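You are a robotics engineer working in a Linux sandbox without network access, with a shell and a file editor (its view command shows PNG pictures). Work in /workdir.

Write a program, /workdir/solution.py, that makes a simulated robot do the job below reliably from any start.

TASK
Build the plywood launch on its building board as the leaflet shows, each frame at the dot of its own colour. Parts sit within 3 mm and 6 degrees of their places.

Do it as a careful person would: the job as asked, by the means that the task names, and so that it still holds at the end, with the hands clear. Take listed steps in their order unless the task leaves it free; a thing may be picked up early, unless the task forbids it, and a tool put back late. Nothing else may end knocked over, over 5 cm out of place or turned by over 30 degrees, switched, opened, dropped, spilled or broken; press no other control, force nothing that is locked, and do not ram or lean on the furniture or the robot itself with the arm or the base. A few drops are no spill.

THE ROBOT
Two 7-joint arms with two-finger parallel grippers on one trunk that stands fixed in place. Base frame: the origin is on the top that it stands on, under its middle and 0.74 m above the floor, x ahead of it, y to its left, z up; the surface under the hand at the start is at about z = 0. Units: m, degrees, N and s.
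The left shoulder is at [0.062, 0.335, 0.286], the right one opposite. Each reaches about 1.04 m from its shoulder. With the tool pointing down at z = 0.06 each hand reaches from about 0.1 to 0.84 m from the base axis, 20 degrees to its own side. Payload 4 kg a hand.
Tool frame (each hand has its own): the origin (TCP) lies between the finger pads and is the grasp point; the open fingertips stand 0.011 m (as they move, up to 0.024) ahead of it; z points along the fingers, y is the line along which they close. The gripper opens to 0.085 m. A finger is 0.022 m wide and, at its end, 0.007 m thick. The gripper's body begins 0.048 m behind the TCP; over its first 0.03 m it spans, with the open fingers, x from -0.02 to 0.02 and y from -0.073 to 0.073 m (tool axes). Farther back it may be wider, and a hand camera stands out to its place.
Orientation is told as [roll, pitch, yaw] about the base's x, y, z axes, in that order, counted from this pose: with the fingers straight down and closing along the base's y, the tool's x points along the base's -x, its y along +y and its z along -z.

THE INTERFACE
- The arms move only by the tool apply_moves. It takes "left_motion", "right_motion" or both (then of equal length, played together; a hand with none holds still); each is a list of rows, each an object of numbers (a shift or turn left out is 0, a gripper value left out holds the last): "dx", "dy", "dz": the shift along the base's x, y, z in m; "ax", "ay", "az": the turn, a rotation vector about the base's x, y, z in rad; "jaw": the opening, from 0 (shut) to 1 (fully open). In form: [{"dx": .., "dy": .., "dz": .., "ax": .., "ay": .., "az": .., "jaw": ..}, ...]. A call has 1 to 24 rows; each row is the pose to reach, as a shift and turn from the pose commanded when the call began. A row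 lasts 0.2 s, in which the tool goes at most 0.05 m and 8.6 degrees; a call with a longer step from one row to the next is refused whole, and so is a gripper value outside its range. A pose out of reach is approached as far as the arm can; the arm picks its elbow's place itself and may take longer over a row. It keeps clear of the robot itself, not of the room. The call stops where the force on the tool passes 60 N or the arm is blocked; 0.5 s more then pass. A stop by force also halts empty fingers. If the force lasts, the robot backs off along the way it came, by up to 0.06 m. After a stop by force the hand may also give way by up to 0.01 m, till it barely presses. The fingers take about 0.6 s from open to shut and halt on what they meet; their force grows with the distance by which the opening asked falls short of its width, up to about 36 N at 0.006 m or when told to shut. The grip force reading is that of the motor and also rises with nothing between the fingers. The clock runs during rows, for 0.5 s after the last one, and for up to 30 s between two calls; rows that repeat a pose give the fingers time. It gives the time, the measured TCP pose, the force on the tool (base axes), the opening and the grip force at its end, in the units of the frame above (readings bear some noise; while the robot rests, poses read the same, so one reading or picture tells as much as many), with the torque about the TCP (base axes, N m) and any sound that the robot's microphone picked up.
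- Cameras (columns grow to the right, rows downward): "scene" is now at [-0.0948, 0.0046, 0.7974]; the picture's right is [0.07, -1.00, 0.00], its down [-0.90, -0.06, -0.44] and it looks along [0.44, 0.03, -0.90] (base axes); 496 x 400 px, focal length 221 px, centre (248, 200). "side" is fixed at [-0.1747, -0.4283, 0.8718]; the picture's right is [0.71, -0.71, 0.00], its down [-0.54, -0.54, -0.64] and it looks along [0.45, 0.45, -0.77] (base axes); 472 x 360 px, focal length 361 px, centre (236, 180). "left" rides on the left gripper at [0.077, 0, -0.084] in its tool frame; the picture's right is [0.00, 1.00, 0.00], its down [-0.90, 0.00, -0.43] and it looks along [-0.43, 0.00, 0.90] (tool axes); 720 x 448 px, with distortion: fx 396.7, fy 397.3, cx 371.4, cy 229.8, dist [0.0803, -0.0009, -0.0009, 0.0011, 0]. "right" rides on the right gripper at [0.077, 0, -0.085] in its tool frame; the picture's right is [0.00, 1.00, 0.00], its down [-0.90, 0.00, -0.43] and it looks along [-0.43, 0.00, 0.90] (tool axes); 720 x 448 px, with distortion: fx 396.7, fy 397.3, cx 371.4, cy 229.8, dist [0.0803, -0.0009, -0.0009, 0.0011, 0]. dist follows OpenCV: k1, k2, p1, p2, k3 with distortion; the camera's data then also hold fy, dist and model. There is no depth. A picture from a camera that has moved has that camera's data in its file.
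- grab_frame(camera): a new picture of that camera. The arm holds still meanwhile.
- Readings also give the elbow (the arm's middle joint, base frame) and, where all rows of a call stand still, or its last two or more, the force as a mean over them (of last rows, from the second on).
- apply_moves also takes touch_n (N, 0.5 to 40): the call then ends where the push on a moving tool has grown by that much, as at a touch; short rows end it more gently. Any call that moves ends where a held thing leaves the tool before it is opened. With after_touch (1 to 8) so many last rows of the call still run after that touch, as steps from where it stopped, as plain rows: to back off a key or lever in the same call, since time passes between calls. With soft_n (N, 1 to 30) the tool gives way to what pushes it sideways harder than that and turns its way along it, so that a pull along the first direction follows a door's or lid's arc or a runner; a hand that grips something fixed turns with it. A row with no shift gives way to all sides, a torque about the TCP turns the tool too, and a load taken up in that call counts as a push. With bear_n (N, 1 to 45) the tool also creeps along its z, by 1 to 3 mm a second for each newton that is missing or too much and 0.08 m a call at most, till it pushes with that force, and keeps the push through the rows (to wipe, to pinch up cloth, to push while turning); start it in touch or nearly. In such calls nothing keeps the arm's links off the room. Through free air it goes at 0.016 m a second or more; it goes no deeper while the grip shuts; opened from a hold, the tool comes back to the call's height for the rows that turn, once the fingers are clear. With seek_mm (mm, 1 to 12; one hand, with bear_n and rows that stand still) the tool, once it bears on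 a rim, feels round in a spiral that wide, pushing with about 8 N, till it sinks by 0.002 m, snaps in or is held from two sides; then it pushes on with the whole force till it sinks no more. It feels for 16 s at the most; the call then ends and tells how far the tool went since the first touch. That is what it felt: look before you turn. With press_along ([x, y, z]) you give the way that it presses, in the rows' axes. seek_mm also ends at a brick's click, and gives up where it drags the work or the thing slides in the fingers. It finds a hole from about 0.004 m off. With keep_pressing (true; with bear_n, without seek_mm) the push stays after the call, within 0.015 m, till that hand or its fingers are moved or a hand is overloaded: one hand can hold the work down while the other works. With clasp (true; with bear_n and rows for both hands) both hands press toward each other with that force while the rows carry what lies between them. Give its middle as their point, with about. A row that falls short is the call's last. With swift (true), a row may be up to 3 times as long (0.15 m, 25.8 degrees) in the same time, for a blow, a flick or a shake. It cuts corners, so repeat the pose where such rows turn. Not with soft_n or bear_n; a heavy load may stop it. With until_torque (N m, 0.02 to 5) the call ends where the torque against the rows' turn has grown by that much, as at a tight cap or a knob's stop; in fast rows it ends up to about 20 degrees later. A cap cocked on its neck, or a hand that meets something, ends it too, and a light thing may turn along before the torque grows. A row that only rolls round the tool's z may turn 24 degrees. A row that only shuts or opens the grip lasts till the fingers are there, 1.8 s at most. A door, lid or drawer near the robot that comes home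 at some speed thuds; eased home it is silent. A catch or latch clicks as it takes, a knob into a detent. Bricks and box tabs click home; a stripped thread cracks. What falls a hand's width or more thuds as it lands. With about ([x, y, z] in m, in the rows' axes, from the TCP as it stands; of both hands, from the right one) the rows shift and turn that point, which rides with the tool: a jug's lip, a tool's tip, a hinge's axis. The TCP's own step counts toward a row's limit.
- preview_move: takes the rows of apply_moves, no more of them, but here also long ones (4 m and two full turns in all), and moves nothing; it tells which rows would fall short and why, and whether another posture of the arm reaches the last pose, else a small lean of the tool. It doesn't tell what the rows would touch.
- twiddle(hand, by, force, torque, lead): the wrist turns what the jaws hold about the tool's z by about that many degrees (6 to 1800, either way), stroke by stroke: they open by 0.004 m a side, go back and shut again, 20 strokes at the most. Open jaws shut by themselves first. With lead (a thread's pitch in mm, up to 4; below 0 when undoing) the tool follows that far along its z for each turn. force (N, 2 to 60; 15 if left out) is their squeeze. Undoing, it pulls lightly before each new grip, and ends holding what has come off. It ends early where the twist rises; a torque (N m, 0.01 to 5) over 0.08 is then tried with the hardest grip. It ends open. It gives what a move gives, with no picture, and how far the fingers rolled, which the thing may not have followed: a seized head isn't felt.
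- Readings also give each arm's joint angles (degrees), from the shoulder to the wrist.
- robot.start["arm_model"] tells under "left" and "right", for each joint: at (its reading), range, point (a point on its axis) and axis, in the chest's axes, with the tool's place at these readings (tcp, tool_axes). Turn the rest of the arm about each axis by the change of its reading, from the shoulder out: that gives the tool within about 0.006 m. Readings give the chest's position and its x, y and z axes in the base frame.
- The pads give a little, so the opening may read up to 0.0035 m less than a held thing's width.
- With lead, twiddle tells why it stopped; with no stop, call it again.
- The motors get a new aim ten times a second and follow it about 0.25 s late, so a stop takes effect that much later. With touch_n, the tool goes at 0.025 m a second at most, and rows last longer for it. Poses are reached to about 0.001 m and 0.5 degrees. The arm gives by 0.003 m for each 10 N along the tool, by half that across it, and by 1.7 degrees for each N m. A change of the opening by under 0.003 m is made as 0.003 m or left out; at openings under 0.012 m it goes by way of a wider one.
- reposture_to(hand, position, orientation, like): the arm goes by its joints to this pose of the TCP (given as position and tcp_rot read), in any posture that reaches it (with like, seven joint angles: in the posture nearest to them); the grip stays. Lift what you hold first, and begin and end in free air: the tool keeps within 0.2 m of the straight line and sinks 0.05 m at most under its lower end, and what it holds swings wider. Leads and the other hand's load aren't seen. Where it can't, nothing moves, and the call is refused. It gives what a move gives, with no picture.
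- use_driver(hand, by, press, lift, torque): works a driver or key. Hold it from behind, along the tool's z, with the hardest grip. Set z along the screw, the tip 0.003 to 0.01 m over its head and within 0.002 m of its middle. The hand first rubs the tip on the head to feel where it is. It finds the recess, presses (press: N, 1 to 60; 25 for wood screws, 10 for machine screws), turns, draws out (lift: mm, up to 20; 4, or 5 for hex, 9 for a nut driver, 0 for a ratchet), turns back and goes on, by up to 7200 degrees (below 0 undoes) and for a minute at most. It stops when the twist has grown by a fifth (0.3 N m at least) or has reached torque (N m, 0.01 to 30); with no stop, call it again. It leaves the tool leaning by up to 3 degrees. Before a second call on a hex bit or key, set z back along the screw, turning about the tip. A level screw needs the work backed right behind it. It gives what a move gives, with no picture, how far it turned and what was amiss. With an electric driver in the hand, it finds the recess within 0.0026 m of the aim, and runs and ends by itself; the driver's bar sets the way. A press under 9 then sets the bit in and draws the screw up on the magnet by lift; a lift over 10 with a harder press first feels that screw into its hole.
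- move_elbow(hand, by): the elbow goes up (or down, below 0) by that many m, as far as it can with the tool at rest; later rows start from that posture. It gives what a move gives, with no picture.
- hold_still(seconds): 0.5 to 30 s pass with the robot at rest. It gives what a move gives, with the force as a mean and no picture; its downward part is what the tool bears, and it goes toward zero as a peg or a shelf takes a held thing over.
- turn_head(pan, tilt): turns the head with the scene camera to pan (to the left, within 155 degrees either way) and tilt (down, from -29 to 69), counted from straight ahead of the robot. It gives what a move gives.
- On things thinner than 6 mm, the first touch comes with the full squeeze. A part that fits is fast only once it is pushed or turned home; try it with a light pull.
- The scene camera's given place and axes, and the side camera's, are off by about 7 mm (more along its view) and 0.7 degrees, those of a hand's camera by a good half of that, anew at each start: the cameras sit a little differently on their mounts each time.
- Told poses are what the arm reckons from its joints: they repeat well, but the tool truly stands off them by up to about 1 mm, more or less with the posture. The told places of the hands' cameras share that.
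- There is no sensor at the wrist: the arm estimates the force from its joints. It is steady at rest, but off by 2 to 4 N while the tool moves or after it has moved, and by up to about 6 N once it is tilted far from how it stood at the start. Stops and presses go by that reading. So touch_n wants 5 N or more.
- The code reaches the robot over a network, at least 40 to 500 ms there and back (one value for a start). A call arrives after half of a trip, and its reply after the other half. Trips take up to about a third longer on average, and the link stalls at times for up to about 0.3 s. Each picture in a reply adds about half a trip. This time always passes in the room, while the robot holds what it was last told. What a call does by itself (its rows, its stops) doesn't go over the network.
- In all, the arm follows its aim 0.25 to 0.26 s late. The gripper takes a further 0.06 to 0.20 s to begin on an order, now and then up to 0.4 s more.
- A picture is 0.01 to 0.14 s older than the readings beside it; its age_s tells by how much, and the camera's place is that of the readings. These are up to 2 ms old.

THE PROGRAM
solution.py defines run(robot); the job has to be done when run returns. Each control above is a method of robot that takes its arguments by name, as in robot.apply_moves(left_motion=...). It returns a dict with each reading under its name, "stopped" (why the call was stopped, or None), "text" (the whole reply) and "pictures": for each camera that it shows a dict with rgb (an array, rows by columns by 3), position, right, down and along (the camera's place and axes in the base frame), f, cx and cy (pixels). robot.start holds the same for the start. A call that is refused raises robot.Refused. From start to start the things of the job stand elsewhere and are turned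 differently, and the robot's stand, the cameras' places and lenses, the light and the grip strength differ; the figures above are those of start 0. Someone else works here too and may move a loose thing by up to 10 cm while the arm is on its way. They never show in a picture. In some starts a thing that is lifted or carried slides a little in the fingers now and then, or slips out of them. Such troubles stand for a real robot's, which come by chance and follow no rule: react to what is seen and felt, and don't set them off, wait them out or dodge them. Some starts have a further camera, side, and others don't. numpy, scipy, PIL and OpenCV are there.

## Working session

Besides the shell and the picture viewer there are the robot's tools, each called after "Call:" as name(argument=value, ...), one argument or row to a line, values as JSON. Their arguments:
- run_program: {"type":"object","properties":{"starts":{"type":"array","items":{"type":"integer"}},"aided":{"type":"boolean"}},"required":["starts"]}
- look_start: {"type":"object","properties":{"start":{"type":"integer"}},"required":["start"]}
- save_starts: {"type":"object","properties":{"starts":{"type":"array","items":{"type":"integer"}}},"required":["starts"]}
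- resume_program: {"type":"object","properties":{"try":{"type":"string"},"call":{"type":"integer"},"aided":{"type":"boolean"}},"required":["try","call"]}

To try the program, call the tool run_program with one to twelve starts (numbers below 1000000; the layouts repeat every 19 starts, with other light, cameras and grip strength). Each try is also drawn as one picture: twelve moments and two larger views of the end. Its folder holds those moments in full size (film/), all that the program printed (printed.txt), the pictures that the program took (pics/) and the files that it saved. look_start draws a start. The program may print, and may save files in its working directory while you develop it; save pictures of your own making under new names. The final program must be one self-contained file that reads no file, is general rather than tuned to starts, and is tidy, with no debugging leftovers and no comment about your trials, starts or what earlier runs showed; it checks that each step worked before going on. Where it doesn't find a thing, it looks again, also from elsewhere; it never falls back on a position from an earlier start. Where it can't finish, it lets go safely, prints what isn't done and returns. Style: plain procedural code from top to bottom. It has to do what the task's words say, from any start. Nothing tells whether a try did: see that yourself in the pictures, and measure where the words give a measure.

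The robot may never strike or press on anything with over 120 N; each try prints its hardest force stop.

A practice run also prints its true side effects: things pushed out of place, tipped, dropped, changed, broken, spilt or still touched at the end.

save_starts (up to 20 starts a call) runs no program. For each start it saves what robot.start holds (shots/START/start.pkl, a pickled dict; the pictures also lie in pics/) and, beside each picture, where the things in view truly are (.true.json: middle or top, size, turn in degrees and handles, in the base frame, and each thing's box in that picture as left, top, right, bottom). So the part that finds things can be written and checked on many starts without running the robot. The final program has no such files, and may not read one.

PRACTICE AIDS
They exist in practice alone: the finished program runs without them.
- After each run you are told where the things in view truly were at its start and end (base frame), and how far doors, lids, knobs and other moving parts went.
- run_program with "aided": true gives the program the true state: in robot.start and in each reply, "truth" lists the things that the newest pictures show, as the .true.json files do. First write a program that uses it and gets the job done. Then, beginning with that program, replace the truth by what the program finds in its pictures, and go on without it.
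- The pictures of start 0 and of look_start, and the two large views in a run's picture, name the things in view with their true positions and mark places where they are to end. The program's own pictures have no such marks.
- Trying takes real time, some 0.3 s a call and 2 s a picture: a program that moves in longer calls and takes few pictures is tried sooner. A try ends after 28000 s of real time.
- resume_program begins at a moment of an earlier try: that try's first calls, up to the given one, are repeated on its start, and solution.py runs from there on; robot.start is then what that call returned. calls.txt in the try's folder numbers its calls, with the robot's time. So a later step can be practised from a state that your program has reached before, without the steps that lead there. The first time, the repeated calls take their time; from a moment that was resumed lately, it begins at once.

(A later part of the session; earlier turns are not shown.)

```bash
cd /workdir && cat p6_find.py p6b_fallen.py p7_survey.py
```

```text
# ---------------------------------------------------------------- finding things

# Lowest and highest redness, blueness and lightness: logarithms, with grey at 0 and the mat's lightness at 0.
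COLOURS = {
    "wood": ((0.08, -0.65, -9), (0.5, -0.1, 9)), "brown": ((0.08, -0.65, -9), (0.6, -0.1, 0.2)),
    "red": ((0.45, -0.3, -9), (9, 0.25, 9)), "orange": ((0.15, -9, 0.1), (0.8, -0.3, 9)),
    "yellow": ((-0.1, -9, 0), (0.25, -0.5, 9)), "green": ((-9, -9, 0.1), (-0.25, -0.26, 9)),
    "blue": ((-9, 0.22, -9), (0, 9, 9)), "purple": ((0.1, 0.22, -9), (9, 9, 9)),
    "light": ((-0.15, -0.12, -0.1), (0.12, 0.15, 9)), "black": ((-0.22, -0.14, -9), (0.15, 0.15, 0.05)),
    "not green": ((-0.25, -9, -9), (9, 9, 9)),
}

# For a thing that stands upright: its top's colour and height (mm), and the turn after which its outline is the same.
LOOKS = {
    "keel rack": ("not green", 4, 180), "frame rack": ("not green", 4, 180),
    "keel": ("wood", 30, 360), "stringer": ("brown", 12, 180),
    **{colour + " frame": (colour, 62, 180) for colour in STATIONS},
    "aft deck": ("wood", 4, 360), "fore deck": ("wood", 4, 360), "roof": ("red", 10, 180), "wheelhouse": ("light", 44, 180),
    "saddle": ("light", 22, 180), "funnel": ("black", 42, 0), "bollard": ("black", 15, 0), "mast": ("light", 76, 0),
}


def tints(view):
    if "tints" not in view:
        rgb = cv2.GaussianBlur(view["rgb"].astype(np.float32), (0, 0), 0.7) + 2
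        mat = (rgb[..., 1] > 1.2 * rgb[..., 0]) & (rgb[..., 1] > 1.03 * rgb[..., 2]) & (view["blocked"] == 0)
        if mat.mean() > 0.03:
            cell["mat"][view["camera"]] = np.median(rgb[mat], 0)
        r, g, b = np.moveaxis(np.log(rgb / cell["mat"][view["camera"]]), -1, 0)
        view["tints"] = np.dstack([r - g - 0.46, b - g - 0.19, g])
    return view["tints"]


def plan_view(views, colour, known, middle, reach, step, z):
    """A map from above of how much the level z shows the colour (1) or doesn't (-1), in all the views."""
    size = tuple(8 * int(2 * r / step / 8 + 1) for r in reach)
    x, y = np.meshgrid(*[m - r + (np.arange(n // 8) * 8 + 3.5) * step for m, r, n in zip(middle, reach, size)])
    places = np.stack([x, y, np.full(x.shape, z)], -1)
    total, weight, worst = np.zeros(size[::-1]), np.zeros(size[::-1]), np.ones(size[::-1])
    for view, taken in zip(views, known):
        pixels = cv2.resize(project(view, places).astype(np.float32), size)
        both = np.dstack([np.where(cv2.inRange(tints(view), *COLOURS[colour]), 1, -1) * (taken == 0), taken == 0]).astype(np.float32)
        shows, seen = np.moveaxis(cv2.remap(both, pixels, None, cv2.INTER_LINEAR), -1, 0)
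        total, weight, worst = total + shows, weight + seen, np.minimum(worst, shows + 1 - seen)
    return (np.minimum(weight, 1) * (0.7 * total / np.maximum(weight, 1e-6) + 0.3 * worst)).astype(np.float32)


def likely_places(kind, rest, views, known, middle, reach):
    """The best few (merit, pose) at which the outline of the thing, resting so, fits the colours in the views."""
    colour, top, period = LOOKS[kind]
    step = 0.003 if kind.endswith(("rack", "deck")) else 0.0015
    chart = plan_view(views, colour, known, middle, reach, step, carry(rest, (0, 0, top * MM))[2])
    radius = np.linalg.norm(carry(rest, SHAPES[kind]["points"])[:, :2], axis=1).max()
    half = int(radius / step) + 6
    merit, yaws = np.full(chart.shape, -9.0), np.zeros(chart.shape)
    for yaw in np.linspace(0, period, 1 + int(np.radians(period) * radius / step / 2), endpoint=False):
        T = turn("z", yaw) @ rest
        fine = paint(np.zeros((6 * half + 3,) * 2, np.uint8), SHAPES[kind]["solids"][:1], lambda p: 3 * (carry(T, p)[:, :2] / step + half) + 1)
        inside, around = [cv2.resize(m.astype(np.float32), (2 * half + 1,) * 2, interpolation=cv2.INTER_AREA)
                          for m in (fine, grown(fine, 11) - grown(fine, 3))]
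        match = cv2.filter2D(chart, -1, 0.6 * inside / inside.sum() - 0.4 * around / around.sum(), borderType=cv2.BORDER_CONSTANT)
        yaws[match > merit] = yaw
        merit = np.maximum(merit, match)
    places = []
    while len(places) < 4 and merit.max() > 0.3:
        r, c = np.unravel_index(np.argmax(merit), merit.shape)
        T = shift(*(middle[:2] - reach + step * np.array([c, r]))) @ turn("z", yaws[r, c]) @ rest
        places.append((merit[r, c], T))
        taken = paint(np.zeros(merit.shape, np.uint8), SHAPES[kind]["solids"][:1], lambda p: (carry(T, p)[:, :2] - middle[:2] + reach) / step)
        taken[r, c] = 1
        merit[grown(taken, 4) > 0] = -9
    return places


def settle(kind, T, views, screens, ranges):
    """A resting thing's pose, fitted to its edges, and the share of them that the views show."""
    model = SHAPES[kind]
    views = [view for view in views if len(edges_in_view(view, model, T, screens)[0]) > 20]
    if not views:
        return T, 0.0
    spreads = np.maximum(ranges, [0, 0, 0.0004, 0.003, 0.003, 1e-6])
    level = pose(T[:3, 3]) @ turn("z", heading(T))

    def place(x):
        return level @ nudge(x) @ inv(level) @ T

    x, share, _ = fit([(view, model, place) for view in views], spreads, ranges, screens)
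    return place(x), share


def leeway(kind):
    """How far a thing may lie from a first guess, along and about its axes."""
    if kind == "stringer":
        return np.array([0.012, 0.003, 0.007, 0, 0.06, 0.02])
    if kind == "keel":
        return np.array([0.025, 0.004, 0, 0, 0, 0.015])
    return np.array([0.005, 0.005, 0, 0, 0, 0.04 if LOOKS[kind][2] else 0])


def bow_first(T, views, screens):
    """How clearly the views show the wheelhouse's dark windows and doors as at this pose (below 0: as turned round)."""
    dark = np.array([(25.1, y, 31) for y in (-13.5, 0, 13.5)] + [(-15, y, z) for y in (-22.1, 22.1) for z in (9, 16)]) * MM
    contrast = 0
    for view in views:
        for way, sign in ((T, -1), (T @ turn("z", 180), 1)):
            points, wall = carry(way, dark), carry(way, dark * [1, 1, 0] + [0, 0, 0.041])
            pixels = project(view, np.stack([points, wall]))
            seen = in_picture(view, pixels, 2).all(0) & (np.linalg.norm(pixels[0] - pixels[1], axis=1) > 500 * np.linalg.norm(points - wall, axis=1))
            for places in (points, wall):
                seen &= ~hidden(view["pose"][:3, 3], places, [(SHAPES["wheelhouse"], T)] + view["screens"] + screens)
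            lightness = sample(tints(view), pixels)[..., 2]
            contrast += sign * np.minimum(lightness[0] - lightness[1], 0)[seen].sum()
    return contrast


def find(kind, views, rests, others, middle, reach, slots=()):
    """Looks for a thing in the pictures, within reach (x, y) of the middle and in the slots; gives its pose and how sure that is."""
    masked = others + (cell["fixtures"] if LOOKS[kind][0] in ("light", "black", "not green") else [])
    known = [view["blocked"] | grown(silhouette(view, masked), 1) for view in views]
    places = [place for rest in rests for place in likely_places(kind, rest, views, known, middle, np.array(reach))]
    places = sorted(places, key=lambda place: -place[0])[:4] + [(0.4, T) for T in slots]
    if kind == "keel":
        places = places[:2] + [(merit, T @ turn("z", 180)) for merit, T in places[:2]]
    best, sure = None, 0.0
    for merit, T in places:
        if merit > sure:
            T, share = settle(kind, T, views, others + cell["fixtures"], leeway(kind))
            if merit * share > sure:
                best, sure = T, merit * share
    return best, sure


# ---------------------------------------------------------------- finding a part that may lie any way round

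# Mean and spread of redness, blueness and lightness.
PAINTS = {
    "mat": ((-0.48, -0.19, -0.1), (0.1, 0.06, 0.35)), "cream": ((0.02, -0.06, 0.6), (0.05, 0.05, 0.2)),
    "grey": ((-0.02, 0.03, 0), (0.035, 0.035, 0.25)), "planks": ((0.3, -0.41, 0.15), (0.06, 0.06, 0.25)),
    "wood": ((0.22, -0.35, -0.05), (0.09, 0.12, 0.45)), "light": ((-0.04, -0.06, 0.05), (0.09, 0.08, 0.5)),
    "black": ((-0.08, -0.04, -0.9), (0.16, 0.11, 0.5)), "red": ((0.95, 0.03, -0.4), (0.25, 0.1, 0.5)),
    "orange": ((0.45, -1.1, -0.2), (0.2, 0.4, 0.5)),
}
SURFACES = {"board": "cream", "keel rack": "grey", "frame rack": "grey", "aft deck": "planks", "fore deck": "planks"}
PART_PAINTS = {"saddle": ["light"], "aft deck": ["wood", "light"], "fore deck": ["wood", "light"], "wheelhouse": ["light", "black"],
               "roof": ["red"], "funnel": ["orange", "black"], "bollard": ["black"], "mast": ["wood", "light"]}


def likeness(view, paint_name):
    """For each pixel, the logarithm of how likely the paint is to look so."""
    mean, spread = np.array(PAINTS[paint_name], np.float32)
    return np.maximum(-0.5 * length((tints(view) - mean) / spread) ** 2 - np.log(spread).sum(), 0.5)


def evidence(view, kind, others):
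    """For each pixel, whether it shows the part (1) or the surface that would else be there (-1); 0 where it can't tell."""
    own = functools.reduce(np.maximum, [likeness(view, name) for name in PART_PAINTS.get(kind, ["wood"])])
    chart = np.clip((own - likeness(view, "mat")) / 3, -1, 1)
    for model, T in others:
        paints = [name for known, name in SURFACES.items() if SHAPES[known] is model]
        chart[grown(silhouette(view, [(model, T)]), 2) > 0] = 0
        if paints:
            top, rest = [silhouette(view, [({"solids": solids}, T)]) for solids in (model["solids"][:1], model["solids"][1:])]
            bare = grown(rest | (1 - top), 2) == 0
            chart[bare] = np.clip((own - likeness(view, paints[0]))[bare] / 3, -1, 1)
    chart[view["blocked"] > 0] = 0
    chart[[0, 1, 2, -1]] = chart[:, [0, -1]] = 0
    return chart.astype(np.float32)


def inner_points(model, count, random):
    """Points spread through the solids of a shape."""
    points = []
    for solid in model["solids"]:
        low, high = np.r_[solid["from"].min(0), solid["z"][0]], np.r_[solid["from"].max(0), solid["z"][1]]
        inside = random.uniform(low, high, (int(1e6 * np.sort(high - low)[1:].prod()) + 100, 3))
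        points.append(carry(inv(solid["into"]), inside[within(solid, inside[:, :2])]))
    return random.permutation(np.concatenate(points))[:count]


def coverage(views, charts, points, R, p):
    """For rows of rotations and positions, the evidence that a body of these points covers in the views."""
    sides = points.std(0).prod() / points.std(0)
    places, total = points @ R.transpose(0, 2, 1) + p[:, None], 0
    for view, chart in zip(views, charts):
        sight = np.einsum("nij,ni->nj", R, unit(view["pose"][:3, 3] - p))
        total = total + length(sight * unit(sides)) * sample(chart, project(view, places)).mean(1)
    return total / len(views)


def likely_poses(kind, views, charts, middle, reach):
    """(Merit, pose, whether it lies on a face) of the distinct poses that cover the evidence best, by a random search."""
    random, model = np.random.default_rng(len(views)), SHAPES[kind]
    points = inner_points(model, 100, random)
    centre = middle_of(model)
    points, corners = points - centre, model["points"][ConvexHull(model["points"]).vertices] - centre
    radius = length(corners).max()
    axes = [np.arange(m - r, m + r, 0.005) for m, r in zip(middle, reach)] + [np.arange(0.003, 0.15, 0.007)]
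    cells = np.stack(np.meshgrid(*axes), -1).reshape(-1, len(axes[2]), 3)
    blurred = [cv2.GaussianBlur(chart, (0, 0), 2.5) for chart in charts]
    merit = np.maximum(sum(sample(chart, project(view, cells)) for view, chart in zip(views, blurred)), 1e-3).astype(float).ravel() ** 5
    count = 16000
    faces, ways = ConvexHull(corners).equations, unit(random.normal(size=(count, 3)))
    flat = np.arange(count) % 2 == 0
    ups = -faces[np.argmax(ways @ faces[:, :3].T / -faces[:, 3], 1), :3]
    ups = unit(ups + random.normal(size=(count, 3)) * (~flat * random.uniform(0, 0.6, count))[:, None])
    ahead = unit(np.cross(ups, random.normal(size=(count, 3))))
    R = np.stack([ahead, np.cross(ups, ahead), ups], 1)
    p = cells.reshape(-1, 3)[random.choice(len(merit), count, p=merit / merit.sum())] - np.einsum("nij,nj->ni", R, random.choice(points, count))

    def score(R, p, charts, count):
        p[:, 2] = np.maximum(p[:, 2], -(R[:, 2] @ corners.T).min(1))
        return coverage(views, charts, points[:count], R, p)

    for size, keep, step, maps in ((40, 1600, 0.006, blurred), (60, 600, 0.004, blurred), (100, 300, 0.002, charts)):
        merit = score(R, p, maps, size)
        best = np.concatenate([family[np.argsort(-merit[family])[:keep // 2]] for family in (np.flatnonzero(flat), np.flatnonzero(~flat))])
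        R, p, flat, merit = R[best], p[best], flat[best], merit[best]
        for _ in range(24000 // keep):
            moves = random.normal(size=(keep, 6)) * step * random.uniform(0, 1, (keep, 6)) ** 2 * 2
            moves[flat, 3:5] = 0
            about = Rotation.from_rotvec(moves[:, 3:] / radius).as_matrix()
            spin = Rotation.from_rotvec(~flat[:, None] * random.normal(size=(keep, 3)) * step * 30 * (points.std(0) / points.std(0).max()) ** 4)
            R1, p1 = about @ R @ spin.as_matrix(), p + moves[:, :3]
            tried = score(R1, p1, maps, size)
            better = tried > merit
            R[better], p[better], merit[better] = R1[better], p1[better], tried[better]
    period, poses, marks = FITS[kind][0], [], []
    for k in np.argsort(-merit):
        x, z = R[k, :, 0], R[k, :, 2]
        mark = np.r_[p[k] / 0.01, 3 * z, 3 * x * (period == 360), 2 * np.outer(x, x).ravel() * (period == 180), 2 * flat[k]]
        if merit[k] > 0.6 * merit.max() > 0 and all(length(mark - seen) > 1 for seen in marks):
            marks.append(mark)
            poses.append((merit[k], pose(p[k], R[k]) @ pose(-centre), flat[k]))
    return poses


def refine(kind, T, views, screens, flat, leeway):
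    """A part's pose fitted to its edges in all six ways, the share of the edge points that the views show, and their number."""
    model = SHAPES[kind]
    about = T @ pose(middle_of(model))
    size = np.ptp(model["points"], axis=0) / 2
    turns = leeway / np.sqrt(size @ size - size ** 2) * [1, 1, FITS[kind][0] > 0]
    if flat:
        about, turns = pose(about[:3, 3]), np.array([0, 0, leeway / length(size)])

    def place(x):
        return about @ nudge(x) @ inv(about) @ T

    ranges = np.r_[[leeway] * 3, turns]
    x, share, count = fit([(view, model, place) for view in views], np.maximum(ranges, 0.002), ranges, screens)
    return place(x), share, count


def find_fallen(kind, views, others, middle, reach):
    """Looks for a part, lying in any way, within reach (x, y) of the middle.

    Gives its pose, whether it lies on a face, and the share of its edges that the views show."""
    model, charts = SHAPES[kind], [evidence(view, kind, others) for view in views]

    def judge(T, flat):
        T, share, count = refine(kind, T, views, others, flat, 0.003)
        covered = sum(chart[silhouette(view, [(model, T)]) > 0].sum() for view, chart in zip(views, charts))
        DEV.setdefault("tried", []).append((max(covered, 0) * count * (share - 0.3) * (1 + 0.1 * flat), covered, share, count, flat, T))  # DEV
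        return max(covered, 0) * count * (share - 0.3) * (1 + 0.1 * flat), T, flat, share

    poses = likely_poses(kind, views, charts, middle, reach)
    tried = [judge(T, flat) for _, T, flat in [item for item in poses if item[2]][:12] + [item for item in poses if not item[2]][:12]]
    if not tried:
        return None, False, 0.0
    _, T, flat, _ = max(tried, key=lambda item: item[0])
    tried += [judge(T @ pose(middle_of(model)) @ turn(axis, 180) @ pose(-middle_of(model)), flat) for axis in "xyz"]
    worth, T, flat, share = max(tried, key=lambda item: item[0])
    return T, flat, share * (worth > 0)


# ---------------------------------------------------------------- looking over the bench

# Points of the bench in the boat's frame (mm), with the camera's distance, the hand's yaw and its lean.
# The first three of each hand show the board.
TOUR = {
    "left": [(110, 0, 0.28, 110, 5), (90, 150, 0.40, 180, 20), (110, -20, 0.36, -100, 10),
             (-220, -40, 0.42, 180, 10), (-230, 230, 0.42, 180, 25)],
    "right": [(150, 0, 0.28, -110, 5), (160, -50, 0.40, 190, 10), (190, 90, 0.38, 100, 15),
              (440, -20, 0.42, 180, 10), (430, 270, 0.42, 180, 25)],
}
BENCH = ((0.08, 0.08, 0), (0.42, 0.52))

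# The heights (mm) of the mat, the racks, the board and the decks.
LEVELS = (0, 4, 12, 78)


def find_board():
    """The rough poses of the board and the leaflets, from the head's camera."""
    view = as_view("scene", cell["start"]["pictures"]["scene"])
    looks = [(*spot_board(view), view)]
    for pan, down in ((0, 64), (25, 60), (-25, 60), (0, 50), (50, 60), (-50, 60)):
        if looks[-1][0] < 1.47:
            send("turn_head", pan=pan, tilt=down)
            view = take_picture("scene")
            looks.append((*spot_board(view), view))
    merit, board, view = max(looks, key=lambda look: look[0])
    if merit < 1.1:
        raise Trouble("the building board wasn't found")
    cell["board"] = board
    cell["leaflets"] = [fit_leaflet(board @ shift(0.05, 0.265), [view], [0.1, 0.06, 0.15]), board @ shift(0.826, 0.277)]


def fit_leaflet(T, views, ranges):
    def place(x):
        return T @ nudge(np.r_[x[:2], 0, 0, 0, x[2]])

    return place(fit([(view, SHAPES["leaflet"], place) for view in views], [0.06, 0.05, 0.1], ranges)[0])


def tour(hand, turned=0):
    """The hand's pictures of its half of the bench, each with the readings that go with it."""
    park(other(hand))
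    set_opening(hand, FULL_OPENING)
    views = []
    for x, y, distance, yaw, lean in TOUR[hand]:
        for change in (turned, turned + 20, turned - 20):
            goal = looking_at(carry(cell["board"], (x * MM, y * MM, 0)), distance, yaw + change, lean)
            angles = best_posture(hand, [goal], load_of(hand))[0]
            if angles is not None:
                travel(hand, goal, angles)
                views.append(take_picture(hand))
                break
    return views


def rests_of(kind):
    return [shift(z=0.004 if kind in ("keel", "stringer", "mast") or kind.endswith("frame") else 0)]


def known_things(without=None):
    return [(SHAPES[thing["kind"]], thing["pose"]) for thing in cell["things"] if thing["pose"] is not None and thing is not without]


def survey():
    """Measures the cameras' mounts, the board, the racks and where the parts lie."""
    find_board()
    rough = cell["board"]
    views = {hand: tour(hand) for hand in HANDS}
    park("right")
    boards = [calibrate(hand, [views[hand][k] for k in (2, 0, 1)]) for hand in HANDS]
    board = cell["board"] = boards[0] @ nudge(six_of(inv(boards[0]) @ boards[1]) / 2)
    views = views["left"] + views["right"]
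    for view in views:
        view["pose"] = view["told"] @ cell["mount"][view["camera"]]
    cell["leaflets"] = [fit_leaflet(board @ inv(rough) @ T, views, [0.03, 0.025, 0.06]) for T in cell["leaflets"]]
    cell["fixtures"] = [(SHAPES["board"], board), (SHAPES["next kit"], board)]
    racks = {}
    for kind, middle in (("keel rack", (0.135, 0.16, 0)), ("frame rack", (-0.15, 0.06, 0))):
        T, sure = find(kind, views, [np.eye(4)], [], carry(board, middle), (0.22, 0.25))
        if sure > 0.2:
            cell["fixtures"].append((SHAPES[kind], T))
            racks[kind.split()[0]] = T[:3, 3]
    for thing in sorted(cell["things"], key=lambda thing: list(LOOKS).index(thing["kind"])):
        rack = racks.get(thing["kind"].split()[-1])
        if rack is None or not spot(thing, views, rack, (0.18, 0.18)):
            spot(thing, views, carry(board, BENCH[0]), BENCH[1])
        if thing["kind"] == "mast" and thing["pose"] is not None:
            cell["fixtures"].append((SHAPES["mast stand"], pose(thing["pose"][:3, 3] * [1, 1, 0])))


def spot(thing, views, middle, reach):
    """Looks for a part in pictures and notes its pose; tells whether it is there."""
    others = known_things(thing)
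    slots = [rack @ shift(x, y, 0.004) for model, rack in cell["fixtures"] if model is SHAPES["frame rack"] and thing["kind"].endswith("frame")
             for x in (-0.0525, 0, 0.0525) for y in (-0.065, 0.065)]
    slots = [slot for slot in slots if all(difference(slot, T)[0] > 0.01 for _, T in others)]
    T, sure = find(thing["kind"], views, rests_of(thing["kind"]), others, middle, reach, slots)
    note("spot", thing["kind"], round(sure, 2), None if T is None else brief(inv(cell["board"]) @ T))  # DEV
    if sure < 0.17:
        return False
    note_pose(thing, T, leeway(thing["kind"]))
    if thing["kind"] == "wheelhouse":
        thing["bow"] = 0
        note_bow(thing, views)
    return True


def note_pose(thing, T, ranges, views=()):
    """Notes where a loose part lies, how far it may be off that, and the pictures that its height rests on."""
    thing.update(pose=T, leeway=ranges, views=list(views), last=None)


def spot_fallen(thing, views, middle, reach):
    """Looks for a part that may lie in any way, then again from close by, and notes its pose; tells whether it is there."""
    kind, model, others = thing["kind"], SHAPES[thing["kind"]], obstacles(thing)
    radius = length(model["points"] - middle_of(model)).max()
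    T, flat, share = find_fallen(kind, views, others, middle, reach)
    note("fallen", kind, flat, round(share, 2), None if T is None else brief(inv(cell["board"]) @ T))  # DEV
    dump_views(thing, views, middle, reach)  # DEV
    if share < 0.35:
        return False
    middle = carry(T, middle_of(model))
    views = views_of(middle, 0.19 + radius, (-5, 10, -20, 25), 4)
    T, flat, share = find_fallen(kind, views, others, middle, (radius + 0.01,) * 2)
    note("closer", kind, flat, round(share, 2), None if T is None else (brief(inv(cell["board"]) @ T), true_error(kind, T)))  # DEV
    dump_views(thing, views, middle, (radius + 0.01,) * 2, T)  # DEV
    if share < 0.45:
        return False
    if FITS[kind][0] == 0:
        T = T @ turn("z", np.degrees(np.arctan2(T[2, 1], T[2, 0])))
    heights = carry(T, model["points"])[:, 2].min() - np.array(LEVELS) * MM
    if flat and abs(heights).min() < 0.0025:
        note_pose(thing, shift(z=-heights[np.argmin(abs(heights))]) @ T, np.array([0.004, 0.004, 0, 0, 0, min(0.004 / radius, 0.1)]))
    else:
        note_pose(thing, T, np.array([0.003] * 3 + [min(0.002 / radius, 0.1)] * 3), views)
    if kind == "wheelhouse":
        thing["bow"] = 0
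        note_bow(thing, views)
    return True


def note_bow(thing, views):
    """Adds what the views show of the way that the wheelhouse faces."""
    thing["bow"] += bow_first(thing["pose"], views, obstacles(thing))
    if thing["bow"] < 0:
        thing["pose"], thing["bow"] = thing["pose"] @ turn("z", 180), -thing["bow"]


def views_of(point, distance, leans, count):
    """Pictures of a point from several sides, by the hand that is best placed for it."""
    options, points = [], cloud(obstacles())
    for hand in HANDS:
        for yaw in range(0, 360, 30):
            for rank, lean in enumerate(leans):
                goal = looking_at(point, distance, yaw, lean)
                angles, cost = best_posture(hand, [goal], load_with(FULL_OPENING), alone(hand))
                if angles is not None and hand_room(goal, FULL_OPENING, points) > 0.025:
                    options.append((cost + rank, hand, yaw, goal))
                    break
    chosen, views = [], []
    for _, hand, yaw, goal in sorted(options, key=lambda option: option[0]):
        if len(chosen) < count and all(abs((yaw - seen + 180) % 360 - 180) > 80 for _, seen, _ in chosen):
            chosen.append((hand, yaw, goal))
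    for hand, _, goal in sorted(chosen, key=lambda choice: choice[:2]):
        park(other(hand))
        travel(hand, goal)
        set_opening(hand, FULL_OPENING)
        views.append(take_picture(hand))
    if not views:
        raise Trouble("no hand can look at the place")
    return views


def look_for(thing):
    """Finds a part anew: first about where it was last seen, then all over the bench, from two sets of places."""
    def found(views, middle, reach):
        return (not thing["fallen"] and spot(thing, views, middle, reach)) or spot_fallen(thing, views, middle, reach)

    last, radius = thing["last"], length(SHAPES[thing["kind"]]["points"]).max()
    if last is not None and found(views_of(last * [1, 1, 0], 0.33 + radius / 2, (10, 25, -5), 4), last, (0.13 + radius,) * 2):
        return
    for turned in (0, 35):
        if found(tour("left", turned) + tour("right", -turned), carry(cell["board"], BENCH[0]), BENCH[1]):
            return
    thing["last"] = None
    raise Trouble(f"the {thing['kind']} wasn't found")
```

```bash
cd /workdir && cat p8_pick.py
```

```text
# ---------------------------------------------------------------- choosing a grip

HOVER = 0.06


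def usual_grips(kind):
    """(Cost, the tool's pose in the part's frame, width) of the best ways to grip a part that stands upright."""
    for x, y, z, yaw, width, cost in GRIPS[kind]:
        for turned in range(0, 360, 30) if yaw is None else (yaw, yaw + 180):
            for lean in (0, 15, -15, 30, -30, 45, -45):
                sine = np.sin(np.radians(lean))
                tip = shift(x * MM, y * MM, z * MM + 0.011 * abs(sine)) @ turn("z", turned) @ shift(-0.008 * sine)
                yield cost, tip @ turn("y", lean) @ TOOL_DOWN @ shift(z=-fingertip(width * MM)), width * MM


def pinch_grips(kind, axis, low, high, taper=0.01):
    """The same for the ways to pinch a pair of faces, from any side; those that the pads cover well cost least."""
    skin, k, width = SHAPES[kind]["skin"], "xyz".index(axis), (high - low) * MM
    one, two = [skin[abs(skin[:, k] / MM - level) < 0.51 * taper] for level in (low + taper / 2, high - taper / 2)]
    if width > FULL_OPENING - 0.0079 or not len(two):
        return
    contact = one[cdist(np.delete(one, k, 1), np.delete(two, k, 1)).min(1) < 0.0035]
    across = pose(np.eye(3)[k] * (low + high) / 2 * MM) @ (turn("z", 90), np.eye(4), turn("x", 90))[k]
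    spins = [turn("z", spin) for spin in range(0, 180, 30 if FITS[kind][0] == 0 and axis == "y" else 180)]
    for T in [across @ turn("y", angle) @ turn("z", flip) for angle in range(0, 360, 15) for flip in (0, 180)]:
        u, _, v = carry(inv(T), contact).T
        lever = carry(inv(T), skin.mean(0))[[0, 2]]
        for offset in np.linspace(u.min() - 0.006, u.max() + 0.006, 11):
            strip = 0.011 - abs(u - offset)
            for tip in v[strip > 0].min(initial=1) + np.array([2.4, 3.3, 5, 8, 14]) * MM:
                inside = np.minimum(strip, tip - v)
                if 0.002 < inside.max() and tip < 1:
                    covered = np.c_[u, v][inside > 0]
                    cost = 2 + 0.012 / inside.max() + 0.01 / (length(np.ptp(covered, axis=0)) + 0.002) + 20 * length(covered.mean(0) - lever)
                    for spin in spins:
                        yield cost, spin @ T @ shift(offset, 0, tip - fingertip(width)), width


@functools.cache
def grips_of(kind):
    grips = list(usual_grips(kind)) + [grip for faces in PINCHES[kind] for grip in pinch_grips(kind, *faces)]
    return [np.array(column) for column in zip(*grips)]


def ranked_grips(kind, T, steepest, shuffle):
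    """(Cost, grip, width) of the grips that come down on a part at this pose, cheapest first, the pinches somewhat shuffled."""
    costs, grips, widths = grips_of(kind)
    leans = 180 - tilt(T @ grips)
    order = np.argsort(costs + leans / 30 + (costs > 2) * np.random.default_rng(0).uniform(0, shuffle, len(costs)))
    for k in order[leans[order] < steepest]:
        if bench_room(T @ grips[k], widths[k]) > 0.0012 and hand_room(grips[k], widths[k], SHAPES[kind]["skin"], 0) > -0.4 * MM:
            yield costs[k] + leans[k] / 30, grips[k], widths[k]


def jaw_room(tool, width, points):
    """The opening at which the fingers best pass a part of this width, and what its lack of room costs."""
    best, shut = (np.inf, None), hand_room(tool, width, points)
    for gap in (0.008, 0.0055, 0.004):
        if shut > 0.0012 and 150 * (0.008 - gap) < best[0]:
            wide = min(width + 2 * gap, FULL_OPENING)
            room = min(hand_room(tool, wide, points), shut)
            if room > 0.0012:
                best = min(best, (500 * max(0.005 - room, 0) + 150 * (0.008 - gap), wide))
    return best[::-1]


def cloud_near(T, thing):
    """Points of all other things that are near enough to a part at this pose for the hand to meet them."""
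    points = cloud(obstacles(thing))
    return points[length(points - T[:3, 3]) < 0.26]


def seat_of(thing):
    """Where a part is to go, as the part under it stands."""
    for host in cell["things"]:
        if host["kind"] == FITS[thing["kind"]][3] and host["home"]:
            return host["pose"] @ inv(host["seat"]) @ thing["seat"]
    return cell["board"] @ thing["seat"]


def plan_seat(hand, thing, in_hand, width):
    """The best way to put a part that is held so in its place: (cost, the part's pose, the opening to let go, posture)."""
    period, lean, best = FITS[thing["kind"]][0], 180 - tilt(in_hand), (np.inf, None, None, None)
    if lean > 55:
        return best
    seat, points = seat_of(thing), cloud_near(seat_of(thing), thing)
    for yaw in range(0, 360, period or 30):
        tool = seat @ turn("z", yaw) @ inv(in_hand)
        wide, cost = jaw_room(tool, width, points)
        cost += lean / 30
        if period == 0:  # The other hand's camera is to see a small, round part between the fingers.
            cost += 2 * (unit(shoulder(other(hand)) * [1, 1, 0] - seat[:3, 3]) @ tool[:3, 1]) ** 2
        if cost < best[0]:
            angles, strain = best_posture(hand, [shift(z=HOVER) @ tool, tool], load_with(wide, thing["kind"], in_hand), alone(hand))
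            if cost + strain < best[0]:
                best = (cost + strain, seat @ turn("z", yaw), wide, angles)
    return best


def seating_grips(thing):
    """(Cost, grip, width) of a choice of the grips that have room where the part is fitted."""
    seat, points, grips = seat_of(thing), cloud_near(seat_of(thing), thing), []
    for cost, grip, width in ranked_grips(thing["kind"], seat, 50, 4):
        tight = min(jaw_room(seat @ turn("z", yaw) @ grip, width, points)[1] for yaw in range(0, 360, FITS[thing["kind"]][0] or 180))
        if tight < np.inf:
            grips.append((cost + tight + (180 - tilt(grip)) / 30, grip, width))
        if len(grips) == 300:
            break
    return sorted(grips, key=lambda grip: grip[0])


def partners(grips, first, first_width, needed=0.003):
    """(Cost, grip, width) of those of the grips with which a second hand can come in and the first can then leave."""
    wider = 2 * HANDOVER_GAP
    for cost, grip, width in grips:
        stages = [(first, first_width, grip @ shift(z=-back), width + wider) for back in (0, 0.025, 0.06)]
        stages += [(grip, width, first @ shift(z=-back), first_width + wider) for back in (0, 0.025, 0.06)]
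        room = 0.008
        for a, a_width, b, b_width in stages + [(*stage[2:], *stage[:2]) for stage in stages]:
            if room > needed:
                room = hand_room(a, a_width, carry(b, hand_edges(round(b_width, 4))), room)
        if room > needed:
            yield cost + 400 * (0.008 - room), grip, width


def can_stand(kind, grip, width):
    """Whether a part that is gripped so can be stood upright on the mat."""
    return kind not in ("keel", "mast") and not kind.endswith("frame") and tilt(grip) > 130 and bench_room(grip, width) > 0.0012


def way_to(tool):
    """The tool's poses on the way in to a grip and up from it."""
    return [tool @ shift(z=-0.08), tool, shift(z=HOVER) @ tool, shift(z=HOVER + 0.03) @ tool]


def plan_grip(thing, to_seat):
    """The best (hand, grip, width, opening) to take a part; if to_seat, counting the way from that grip to the part's place."""
    kind, points, best, spare = thing["kind"], cloud_near(thing["pose"], thing), (np.inf, None), 60
    second_grips = functools.cache(lambda: seating_grips(thing))
    _, usual, across = next(usual_grips(kind))
    has_place = functools.cache(lambda hand: bool(plan_aside(hand, kind, inv(usual), across, np.eye(4))))

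    def onward(hand, grip, width, limit):
        if not to_seat:
            return 10 * (not can_stand(kind, grip, width)) + 10 * (not has_place(hand))
        straight = plan_seat(hand, thing, inv(grip), width)[0]
        if straight < np.inf or limit < 6:
            return straight
        return 9 if can_stand(kind, grip, width) else 6 + next(partners(second_grips(), grip, width), [24])[0]

    for cost, grip, width in ranked_grips(kind, thing["pose"], 60, 2):
        if cost + 0.3 > best[0] or spare < 0:
            break
        tool = thing["pose"] @ grip
        wide, tight = jaw_room(tool, width, points)
        for hand in HANDS:
            total = cost + tight + thing["failed"].count((hand, round(heading(tool) / 30))) * 3
            if total < best[0]:
                total += best_posture(hand, way_to(tool), load_with(wide), alone(hand))[1]
            if total < best[0]:
                total += onward(hand, grip, width, best[0] - total)
                spare -= 1 if best[0] < 25 else 0.2
            if total < best[0]:
                best = (total, (hand, grip, width, wide))
    if best[1] is None:
        raise Trouble(f"no hand can get at the {kind}")
    note("grip", kind, best[1][0], "cost %.1f" % best[0], brief(best[1][1] @ TOOL_DOWN), best[1][2:])  # DEV
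    return best[1]


# ---------------------------------------------------------------- taking a part

def look_closely(hand, thing, views, part):
    """Adds a picture and gives the part's pose, fitted anew; it is Trouble if the part isn't where it was."""
    kind, screens, ranges = thing["kind"], obstacles(thing), part * thing["leeway"]
    views.append(take_picture(hand))
    T, share = settle(kind, thing["pose"], views[-1:], screens, ranges)
    note("close", kind, round(share, 2), brief(inv(thing["pose"]) @ T), true_error(kind, T))  # DEV
    keep(views[-1], [(SHAPES[kind], T)], "close " + kind)  # DEV
    if share < 0.4:
        lose_track(thing, thing["pose"], thing["fallen"])
        raise Trouble(f"the {kind} isn't where it was")
    thing["pose"] = settle(kind, T, views, screens, ranges / 3)[0] if len(views) > 1 else T
    return thing["pose"]


def take(hand, kind, grip, width, wide, look):
    """Brings the open fingers in about a part, whose pose look() measures on the way, and shuts them on it."""
    depth = fingertip(width) - carry(inv(grip), SHAPES[kind]["points"])[:, 2].min()
    move_freely(hand, look(np.array([0.7, 1, 0.5, 1, 0.5, 1])) @ grip @ shift(z=-min(depth + 0.012, 0.05)))
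    tool = look(0.4) @ grip
    move_freely(hand, tool @ shift(z=-min(depth + 0.004, 0.045)))
    move(hand, tool, 0.005, touch_n=8)
    note("down", cell["reading"]["stopped"], brief(inv(tool) @ tool_pose(hand)), cell["reading"][hand + "_wrist_force"])  # DEV
    if difference(tool_pose(hand), tool)[0] > 0.0025:
        raise Trouble(f"the fingers met something on the way to the {kind}")
    set_opening(hand, 0)
    note("shut", cell["reading"][hand + "_opening"], cell["reading"][hand + "_gripper_force"], cell["reading"][hand + "_wrist_force"])  # DEV
    if not holds(hand, width):
        set_opening(hand, wide)
        raise Trouble(f"the fingers missed the {kind}")


def pick(thing, to_seat=True):
    """Takes a part and lifts it clear; gives the hand that holds it."""
    hand, grip, width, wide = plan_grip(thing, to_seat)
    park(other(hand))
    tool, views = thing["pose"] @ grip, list(thing["views"])
    thing["failed"].append((hand, round(heading(tool) / 30)))
    set_opening(hand, wide)
    travel(hand, tool @ shift(z=-0.08), best_posture(hand, way_to(tool), load_with(wide))[0])
    try:
        take(hand, thing["kind"], grip, width, wide, lambda part: look_closely(hand, thing, views, part))
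    except Trouble:
        move(hand, tool_pose(hand) @ shift(z=min(-0.08 - (inv(tool) @ tool_pose(hand))[2, 3], 0)))
        if thing["pose"] is not None:
            lose_track(thing, thing["pose"], True)
        raise
    thing.update({"width": width, "in hand": inv(grip), "pose": None})
    cell["held"][hand] = thing
    tool = tool_pose(hand)
    move(hand, shift(z=0.024) @ tool, 0.008)
    move_freely(hand, shift(z=HOVER) @ tool)
    thing["failed"].pop()
    return hand


def fit_in_hand(hand, views, leeway):
    """Sets right how the part lies in the hand; tells whether the views show it there."""
    thing, tool = cell["held"][hand], tool_pose(hand)
    model, pads = SHAPES[thing["kind"]], tool @ shift(z=fingertip(thing["width"]) - 0.008)

    def place(x):
        return pads @ nudge(x) @ inv(pads) @ tool @ thing["in hand"]

    swing = leeway / max(length(carry(inv(pads) @ held_pose(hand), model["points"])).max(), 0.04)
    x, share, count = fit([(view, model, place) for view in views], [leeway, 0.0015, leeway, 0.012, swing, 0.012],
                          [leeway, 0.002, leeway, 0, swing, 0], obstacles())
    note("  held", np.round(x * 1e3, 1), round(share, 2), count, true_error(thing["kind"], place(x)))  # DEV
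    for view in views:  # DEV
        keep(view, built() + [(model, place(x))], "held " + thing["kind"])  # DEV
    if share > 0.4:
        thing["in hand"] = inv(tool) @ place(x)
    return share > 0.4


def both_views():
    """A picture by each hand, in which the other hand may hide things."""
    views = [take_picture(hand) for hand in HANDS]
    for hand, view in zip(HANDS, views):
        view["screens"].append((hand_shape(opening(other(hand)), 15), tool_pose(other(hand))))
    return views


# ---------------------------------------------------------------- passing a part from hand to hand

HANDOVER_GAP = 0.005
HANDOVER_BACK = 0.13


def plan_meeting(hand, grip, width):
    """Where the hands best meet, low over the bench: the part's pose and the postures of the holding and the taking arm."""
    thing, taker, random = cell["held"][hand], other(hand), np.random.default_rng(0)
    grips = {hand: inv(thing["in hand"]), taker: grip}
    left, right = grips["left"][:3, 2], grips["right"][:3, 2]
    facing = Rotation.align_vectors([(0, -1, 0), -UP], unit(np.array([left - right, left + right])), weights=[10, 1])[0]
    loads, heights, best = {hand: load_of(hand), taker: load_with(width + 2 * HANDOVER_GAP)}, skyline(), (np.inf,)
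    for _ in range(80):
        turned = Rotation.from_rotvec(random.normal(0, [0.3, 0.6, 0.4]) * random.uniform(0.3, 1.3)) * facing
        place = np.array([random.uniform(0.3, 0.46), random.uniform(-0.3, 0.2), 0])
        T = pose(place, turned.as_matrix()) @ pose(-grip[:3, 3])
        riders = np.concatenate([carry(T @ grips[h] @ shift(z=-back), loads[h]) for h in HANDS for back in (0, HANDOVER_BACK)])
        for rise in (0.04, 0.08):
            goal = shift(z=(heights(riders) - riders[:, 2]).max() + rise) @ T
            cost = 8 * (goal @ grip)[2, 3] + 10 * heights(place)
            if cost + 0.6 < best[0] and to_furniture(riders + (goal - T)[:3, 3]).min() > 0.02:
                first, strain = best_posture(hand, [goal @ grips[hand], goal @ grips[hand] @ shift(z=-HANDOVER_BACK)], loads[hand], alone(hand))
                if cost + strain < best[0]:
                    second, more = best_posture(taker, [goal @ grip @ shift(z=-HANDOVER_BACK), goal @ grip], np.array([[0, 0, -0.2]]), [first])
                    if cost + strain + more < best[0] and arm_room(taker, second[None], loads[taker], [first])[0] > 0.01:
                        best = (cost + strain + more, goal, first, second)
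    return best[1:]


def hand_over(hand):
    """Passes the held part to the other hand, in a grip with which that one can fit it; tells whether there is such a grip."""
    thing, taker = cell["held"][hand], other(hand)
    options = itertools.islice(partners(seating_grips(thing), inv(thing["in hand"]), thing["width"]), 30)
    options = [(cost + plan_seat(taker, thing, inv(grip), width)[0], grip, width) for cost, grip, width in options]
    for cost, grip, width in sorted(options, key=lambda option: option[0])[:8]:
        meeting = plan_meeting(hand, grip, width) if cost < np.inf else ()
        if meeting:
            break
    else:
        return False

    def look(part):
        views = both_views()
        if not fit_in_hand(hand, views, 0.005 * np.max(part)) and not fit_in_hand(hand, views, 0.015):
            raise Trouble(f"the {thing['kind']} wasn't seen in the hand")
        if not any(partners([(0, grip, width)], inv(thing["in hand"]), thing["width"], 0.001)):
            raise Trouble(f"the {thing['kind']} has slid out of the other hand's reach")
        return held_pose(hand)

    T, first, second = meeting
    note("meet", "%.1f" % cost, brief(grip @ TOOL_DOWN), width, brief(inv(cell["board"]) @ T), np.round(first), np.round(second))  # DEV
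    wide, start, leaving = width + 2 * HANDOVER_GAP, T @ grip @ shift(z=-HANDOVER_BACK), taker
    park(taker)
    set_opening(taker, wide)
    travel(hand, T @ inv(thing["in hand"]), first)
    travel(taker, start, second)
    try:
        move_freely(taker, start @ shift(z=HANDOVER_BACK - 0.08))
        take(taker, thing["kind"], grip, width, wide, look)
        in_hand, loose, leaving = inv(tool_pose(taker)) @ held_pose(hand), thing["width"] + 2 * HANDOVER_GAP, hand
        thing.update({"width": width, "in hand": in_hand})
        cell["held"] = {taker: thing}
        set_opening(hand, loose)
    finally:
        move(leaving, tool_pose(leaving) @ shift(z=-0.03), 0.008)
        move(leaving, tool_pose(leaving) @ shift(z=-0.1 if leaving == hand else -0.04))
    park(hand)
    return True


# ---------------------------------------------------------------- putting a part aside

def over_board(thing):
    points = carry(inv(cell["board"]) @ thing["pose"], SHAPES[thing["kind"]]["points"])
    return (to_box(points, np.array([-0.03, -0.058, 0]), np.array([0.3, 0.058, 0.2])) < 0).any()


def free_places(kind, rest):
    """(Cost, pose) at which a part, resting so, would be on the bare mat, those with room about them and in good reach first."""
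    board, taken = cell["board"], np.ones((300, 300), np.uint8)
    taken[tuple((carry(inv(board), cloud(obstacles()))[:, :2] / 0.005 + 150).astype(int).clip(0, 299).T)] = 0
    room = cv2.distanceTransform(cv2.erode(taken, np.ones((2, 2))), cv2.DIST_L2, 5) * 0.005
    places = np.array([shift(x, y) @ turn("z", yaw) @ rest for x in np.arange(-0.36, 0.49, 0.03)
                       for y in np.arange(-0.15, 0.34, 0.03) for yaw in range(0, 360, 45)])
    points = part_points(kind, np.eye(4), 60) @ places[:, :3, :3].transpose(0, 2, 1) + places[:, None, :3, 3]
    spare = room[tuple(np.moveaxis((points[..., :2] / 0.005 + 150).astype(int).clip(0, 299), -1, 0))]
    points, places = carry(board, points), board @ places
    spare = functools.reduce(np.minimum, [spare, to_furniture(points) - 0.02] + [to_robot(points, hand) - 0.03 for hand in HANDS]).min(1)
    stretch = np.min([abs(length((points.mean(1) - shoulder(hand))[:, :2]) - 0.36) for hand in HANDS], 0)
    costs = 60 * np.maximum(0.05 - spare, 0) + 5 * stretch
    return [(costs[k], places[k]) for k in np.argsort(costs) if spare[k] > 0.012]


def plan_aside(hand, kind, in_hand, width, rest):
    """The best place on the mat for a part that is held so: its pose there, the opening to let go, and the arm's posture."""
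    points, best, places = cloud(obstacles()), (np.inf,), free_places(kind, rest)
    places = [(cost + 2 * length((T - tool_pose(hand))[:3, 3]), T) for cost, T in places if length(T[:3, 3] - shoulder(hand)) < 0.8]
    for cost, T in sorted(places, key=lambda place: place[0])[:500]:
        if cost + 0.5 < best[0]:
            tool = T @ inv(in_hand)
            wide, tight = jaw_room(tool, width, points)
            angles, strain = best_posture(hand, [shift(z=HOVER) @ tool, tool], load_with(width, kind, in_hand), alone(hand))
            if cost + tight + strain < best[0]:
                best = (cost + tight + strain, T, wide, angles)
    return best[1:]


def put_aside(hand):
    """Puts the held part on a free piece of the mat: upright where the grip allows, else as it hangs."""
    thing = cell["held"][hand]
    kind, in_hand, width = thing["kind"], thing["in hand"], thing["width"]
    park(other(hand))
    stood = can_stand(kind, inv(in_hand), width) and plan_aside(hand, kind, in_hand, width, np.eye(4))
    place = stood or plan_aside(hand, kind, in_hand, width, shift(z=load_of(hand)[:, 2].max()) @ TOOL_DOWN @ in_hand)
    if not place:
        raise Trouble(f"there is no free place for the {kind}")
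    T, wide, angles = place
    tool = T @ inv(in_hand)
    note("aside", kind, brief(inv(cell["board"]) @ T))  # DEV
    travel(hand, shift(z=HOVER) @ tool, angles)
    move_freely(hand, shift(z=0.012) @ tool)
    move(hand, shift(z=-0.005) @ tool, 0.001, touch_n=5)
    note("set down", cell["reading"]["stopped"], brief(inv(tool) @ tool_pose(hand)), cell["reading"][hand + "_wrist_force"])  # DEV
    note_pose(thing, T, leeway(kind))
    if thing["fallen"] or not stood:
        lose_track(thing, T, True)
    let_go(hand, wide)


def let_go(hand, wide):
    """Opens the fingers and takes the hand up."""
    del cell["held"][hand]
    set_opening(hand, wide)
    move_freely(hand, shift(z=HOVER) @ tool_pose(hand), 0.008)
```

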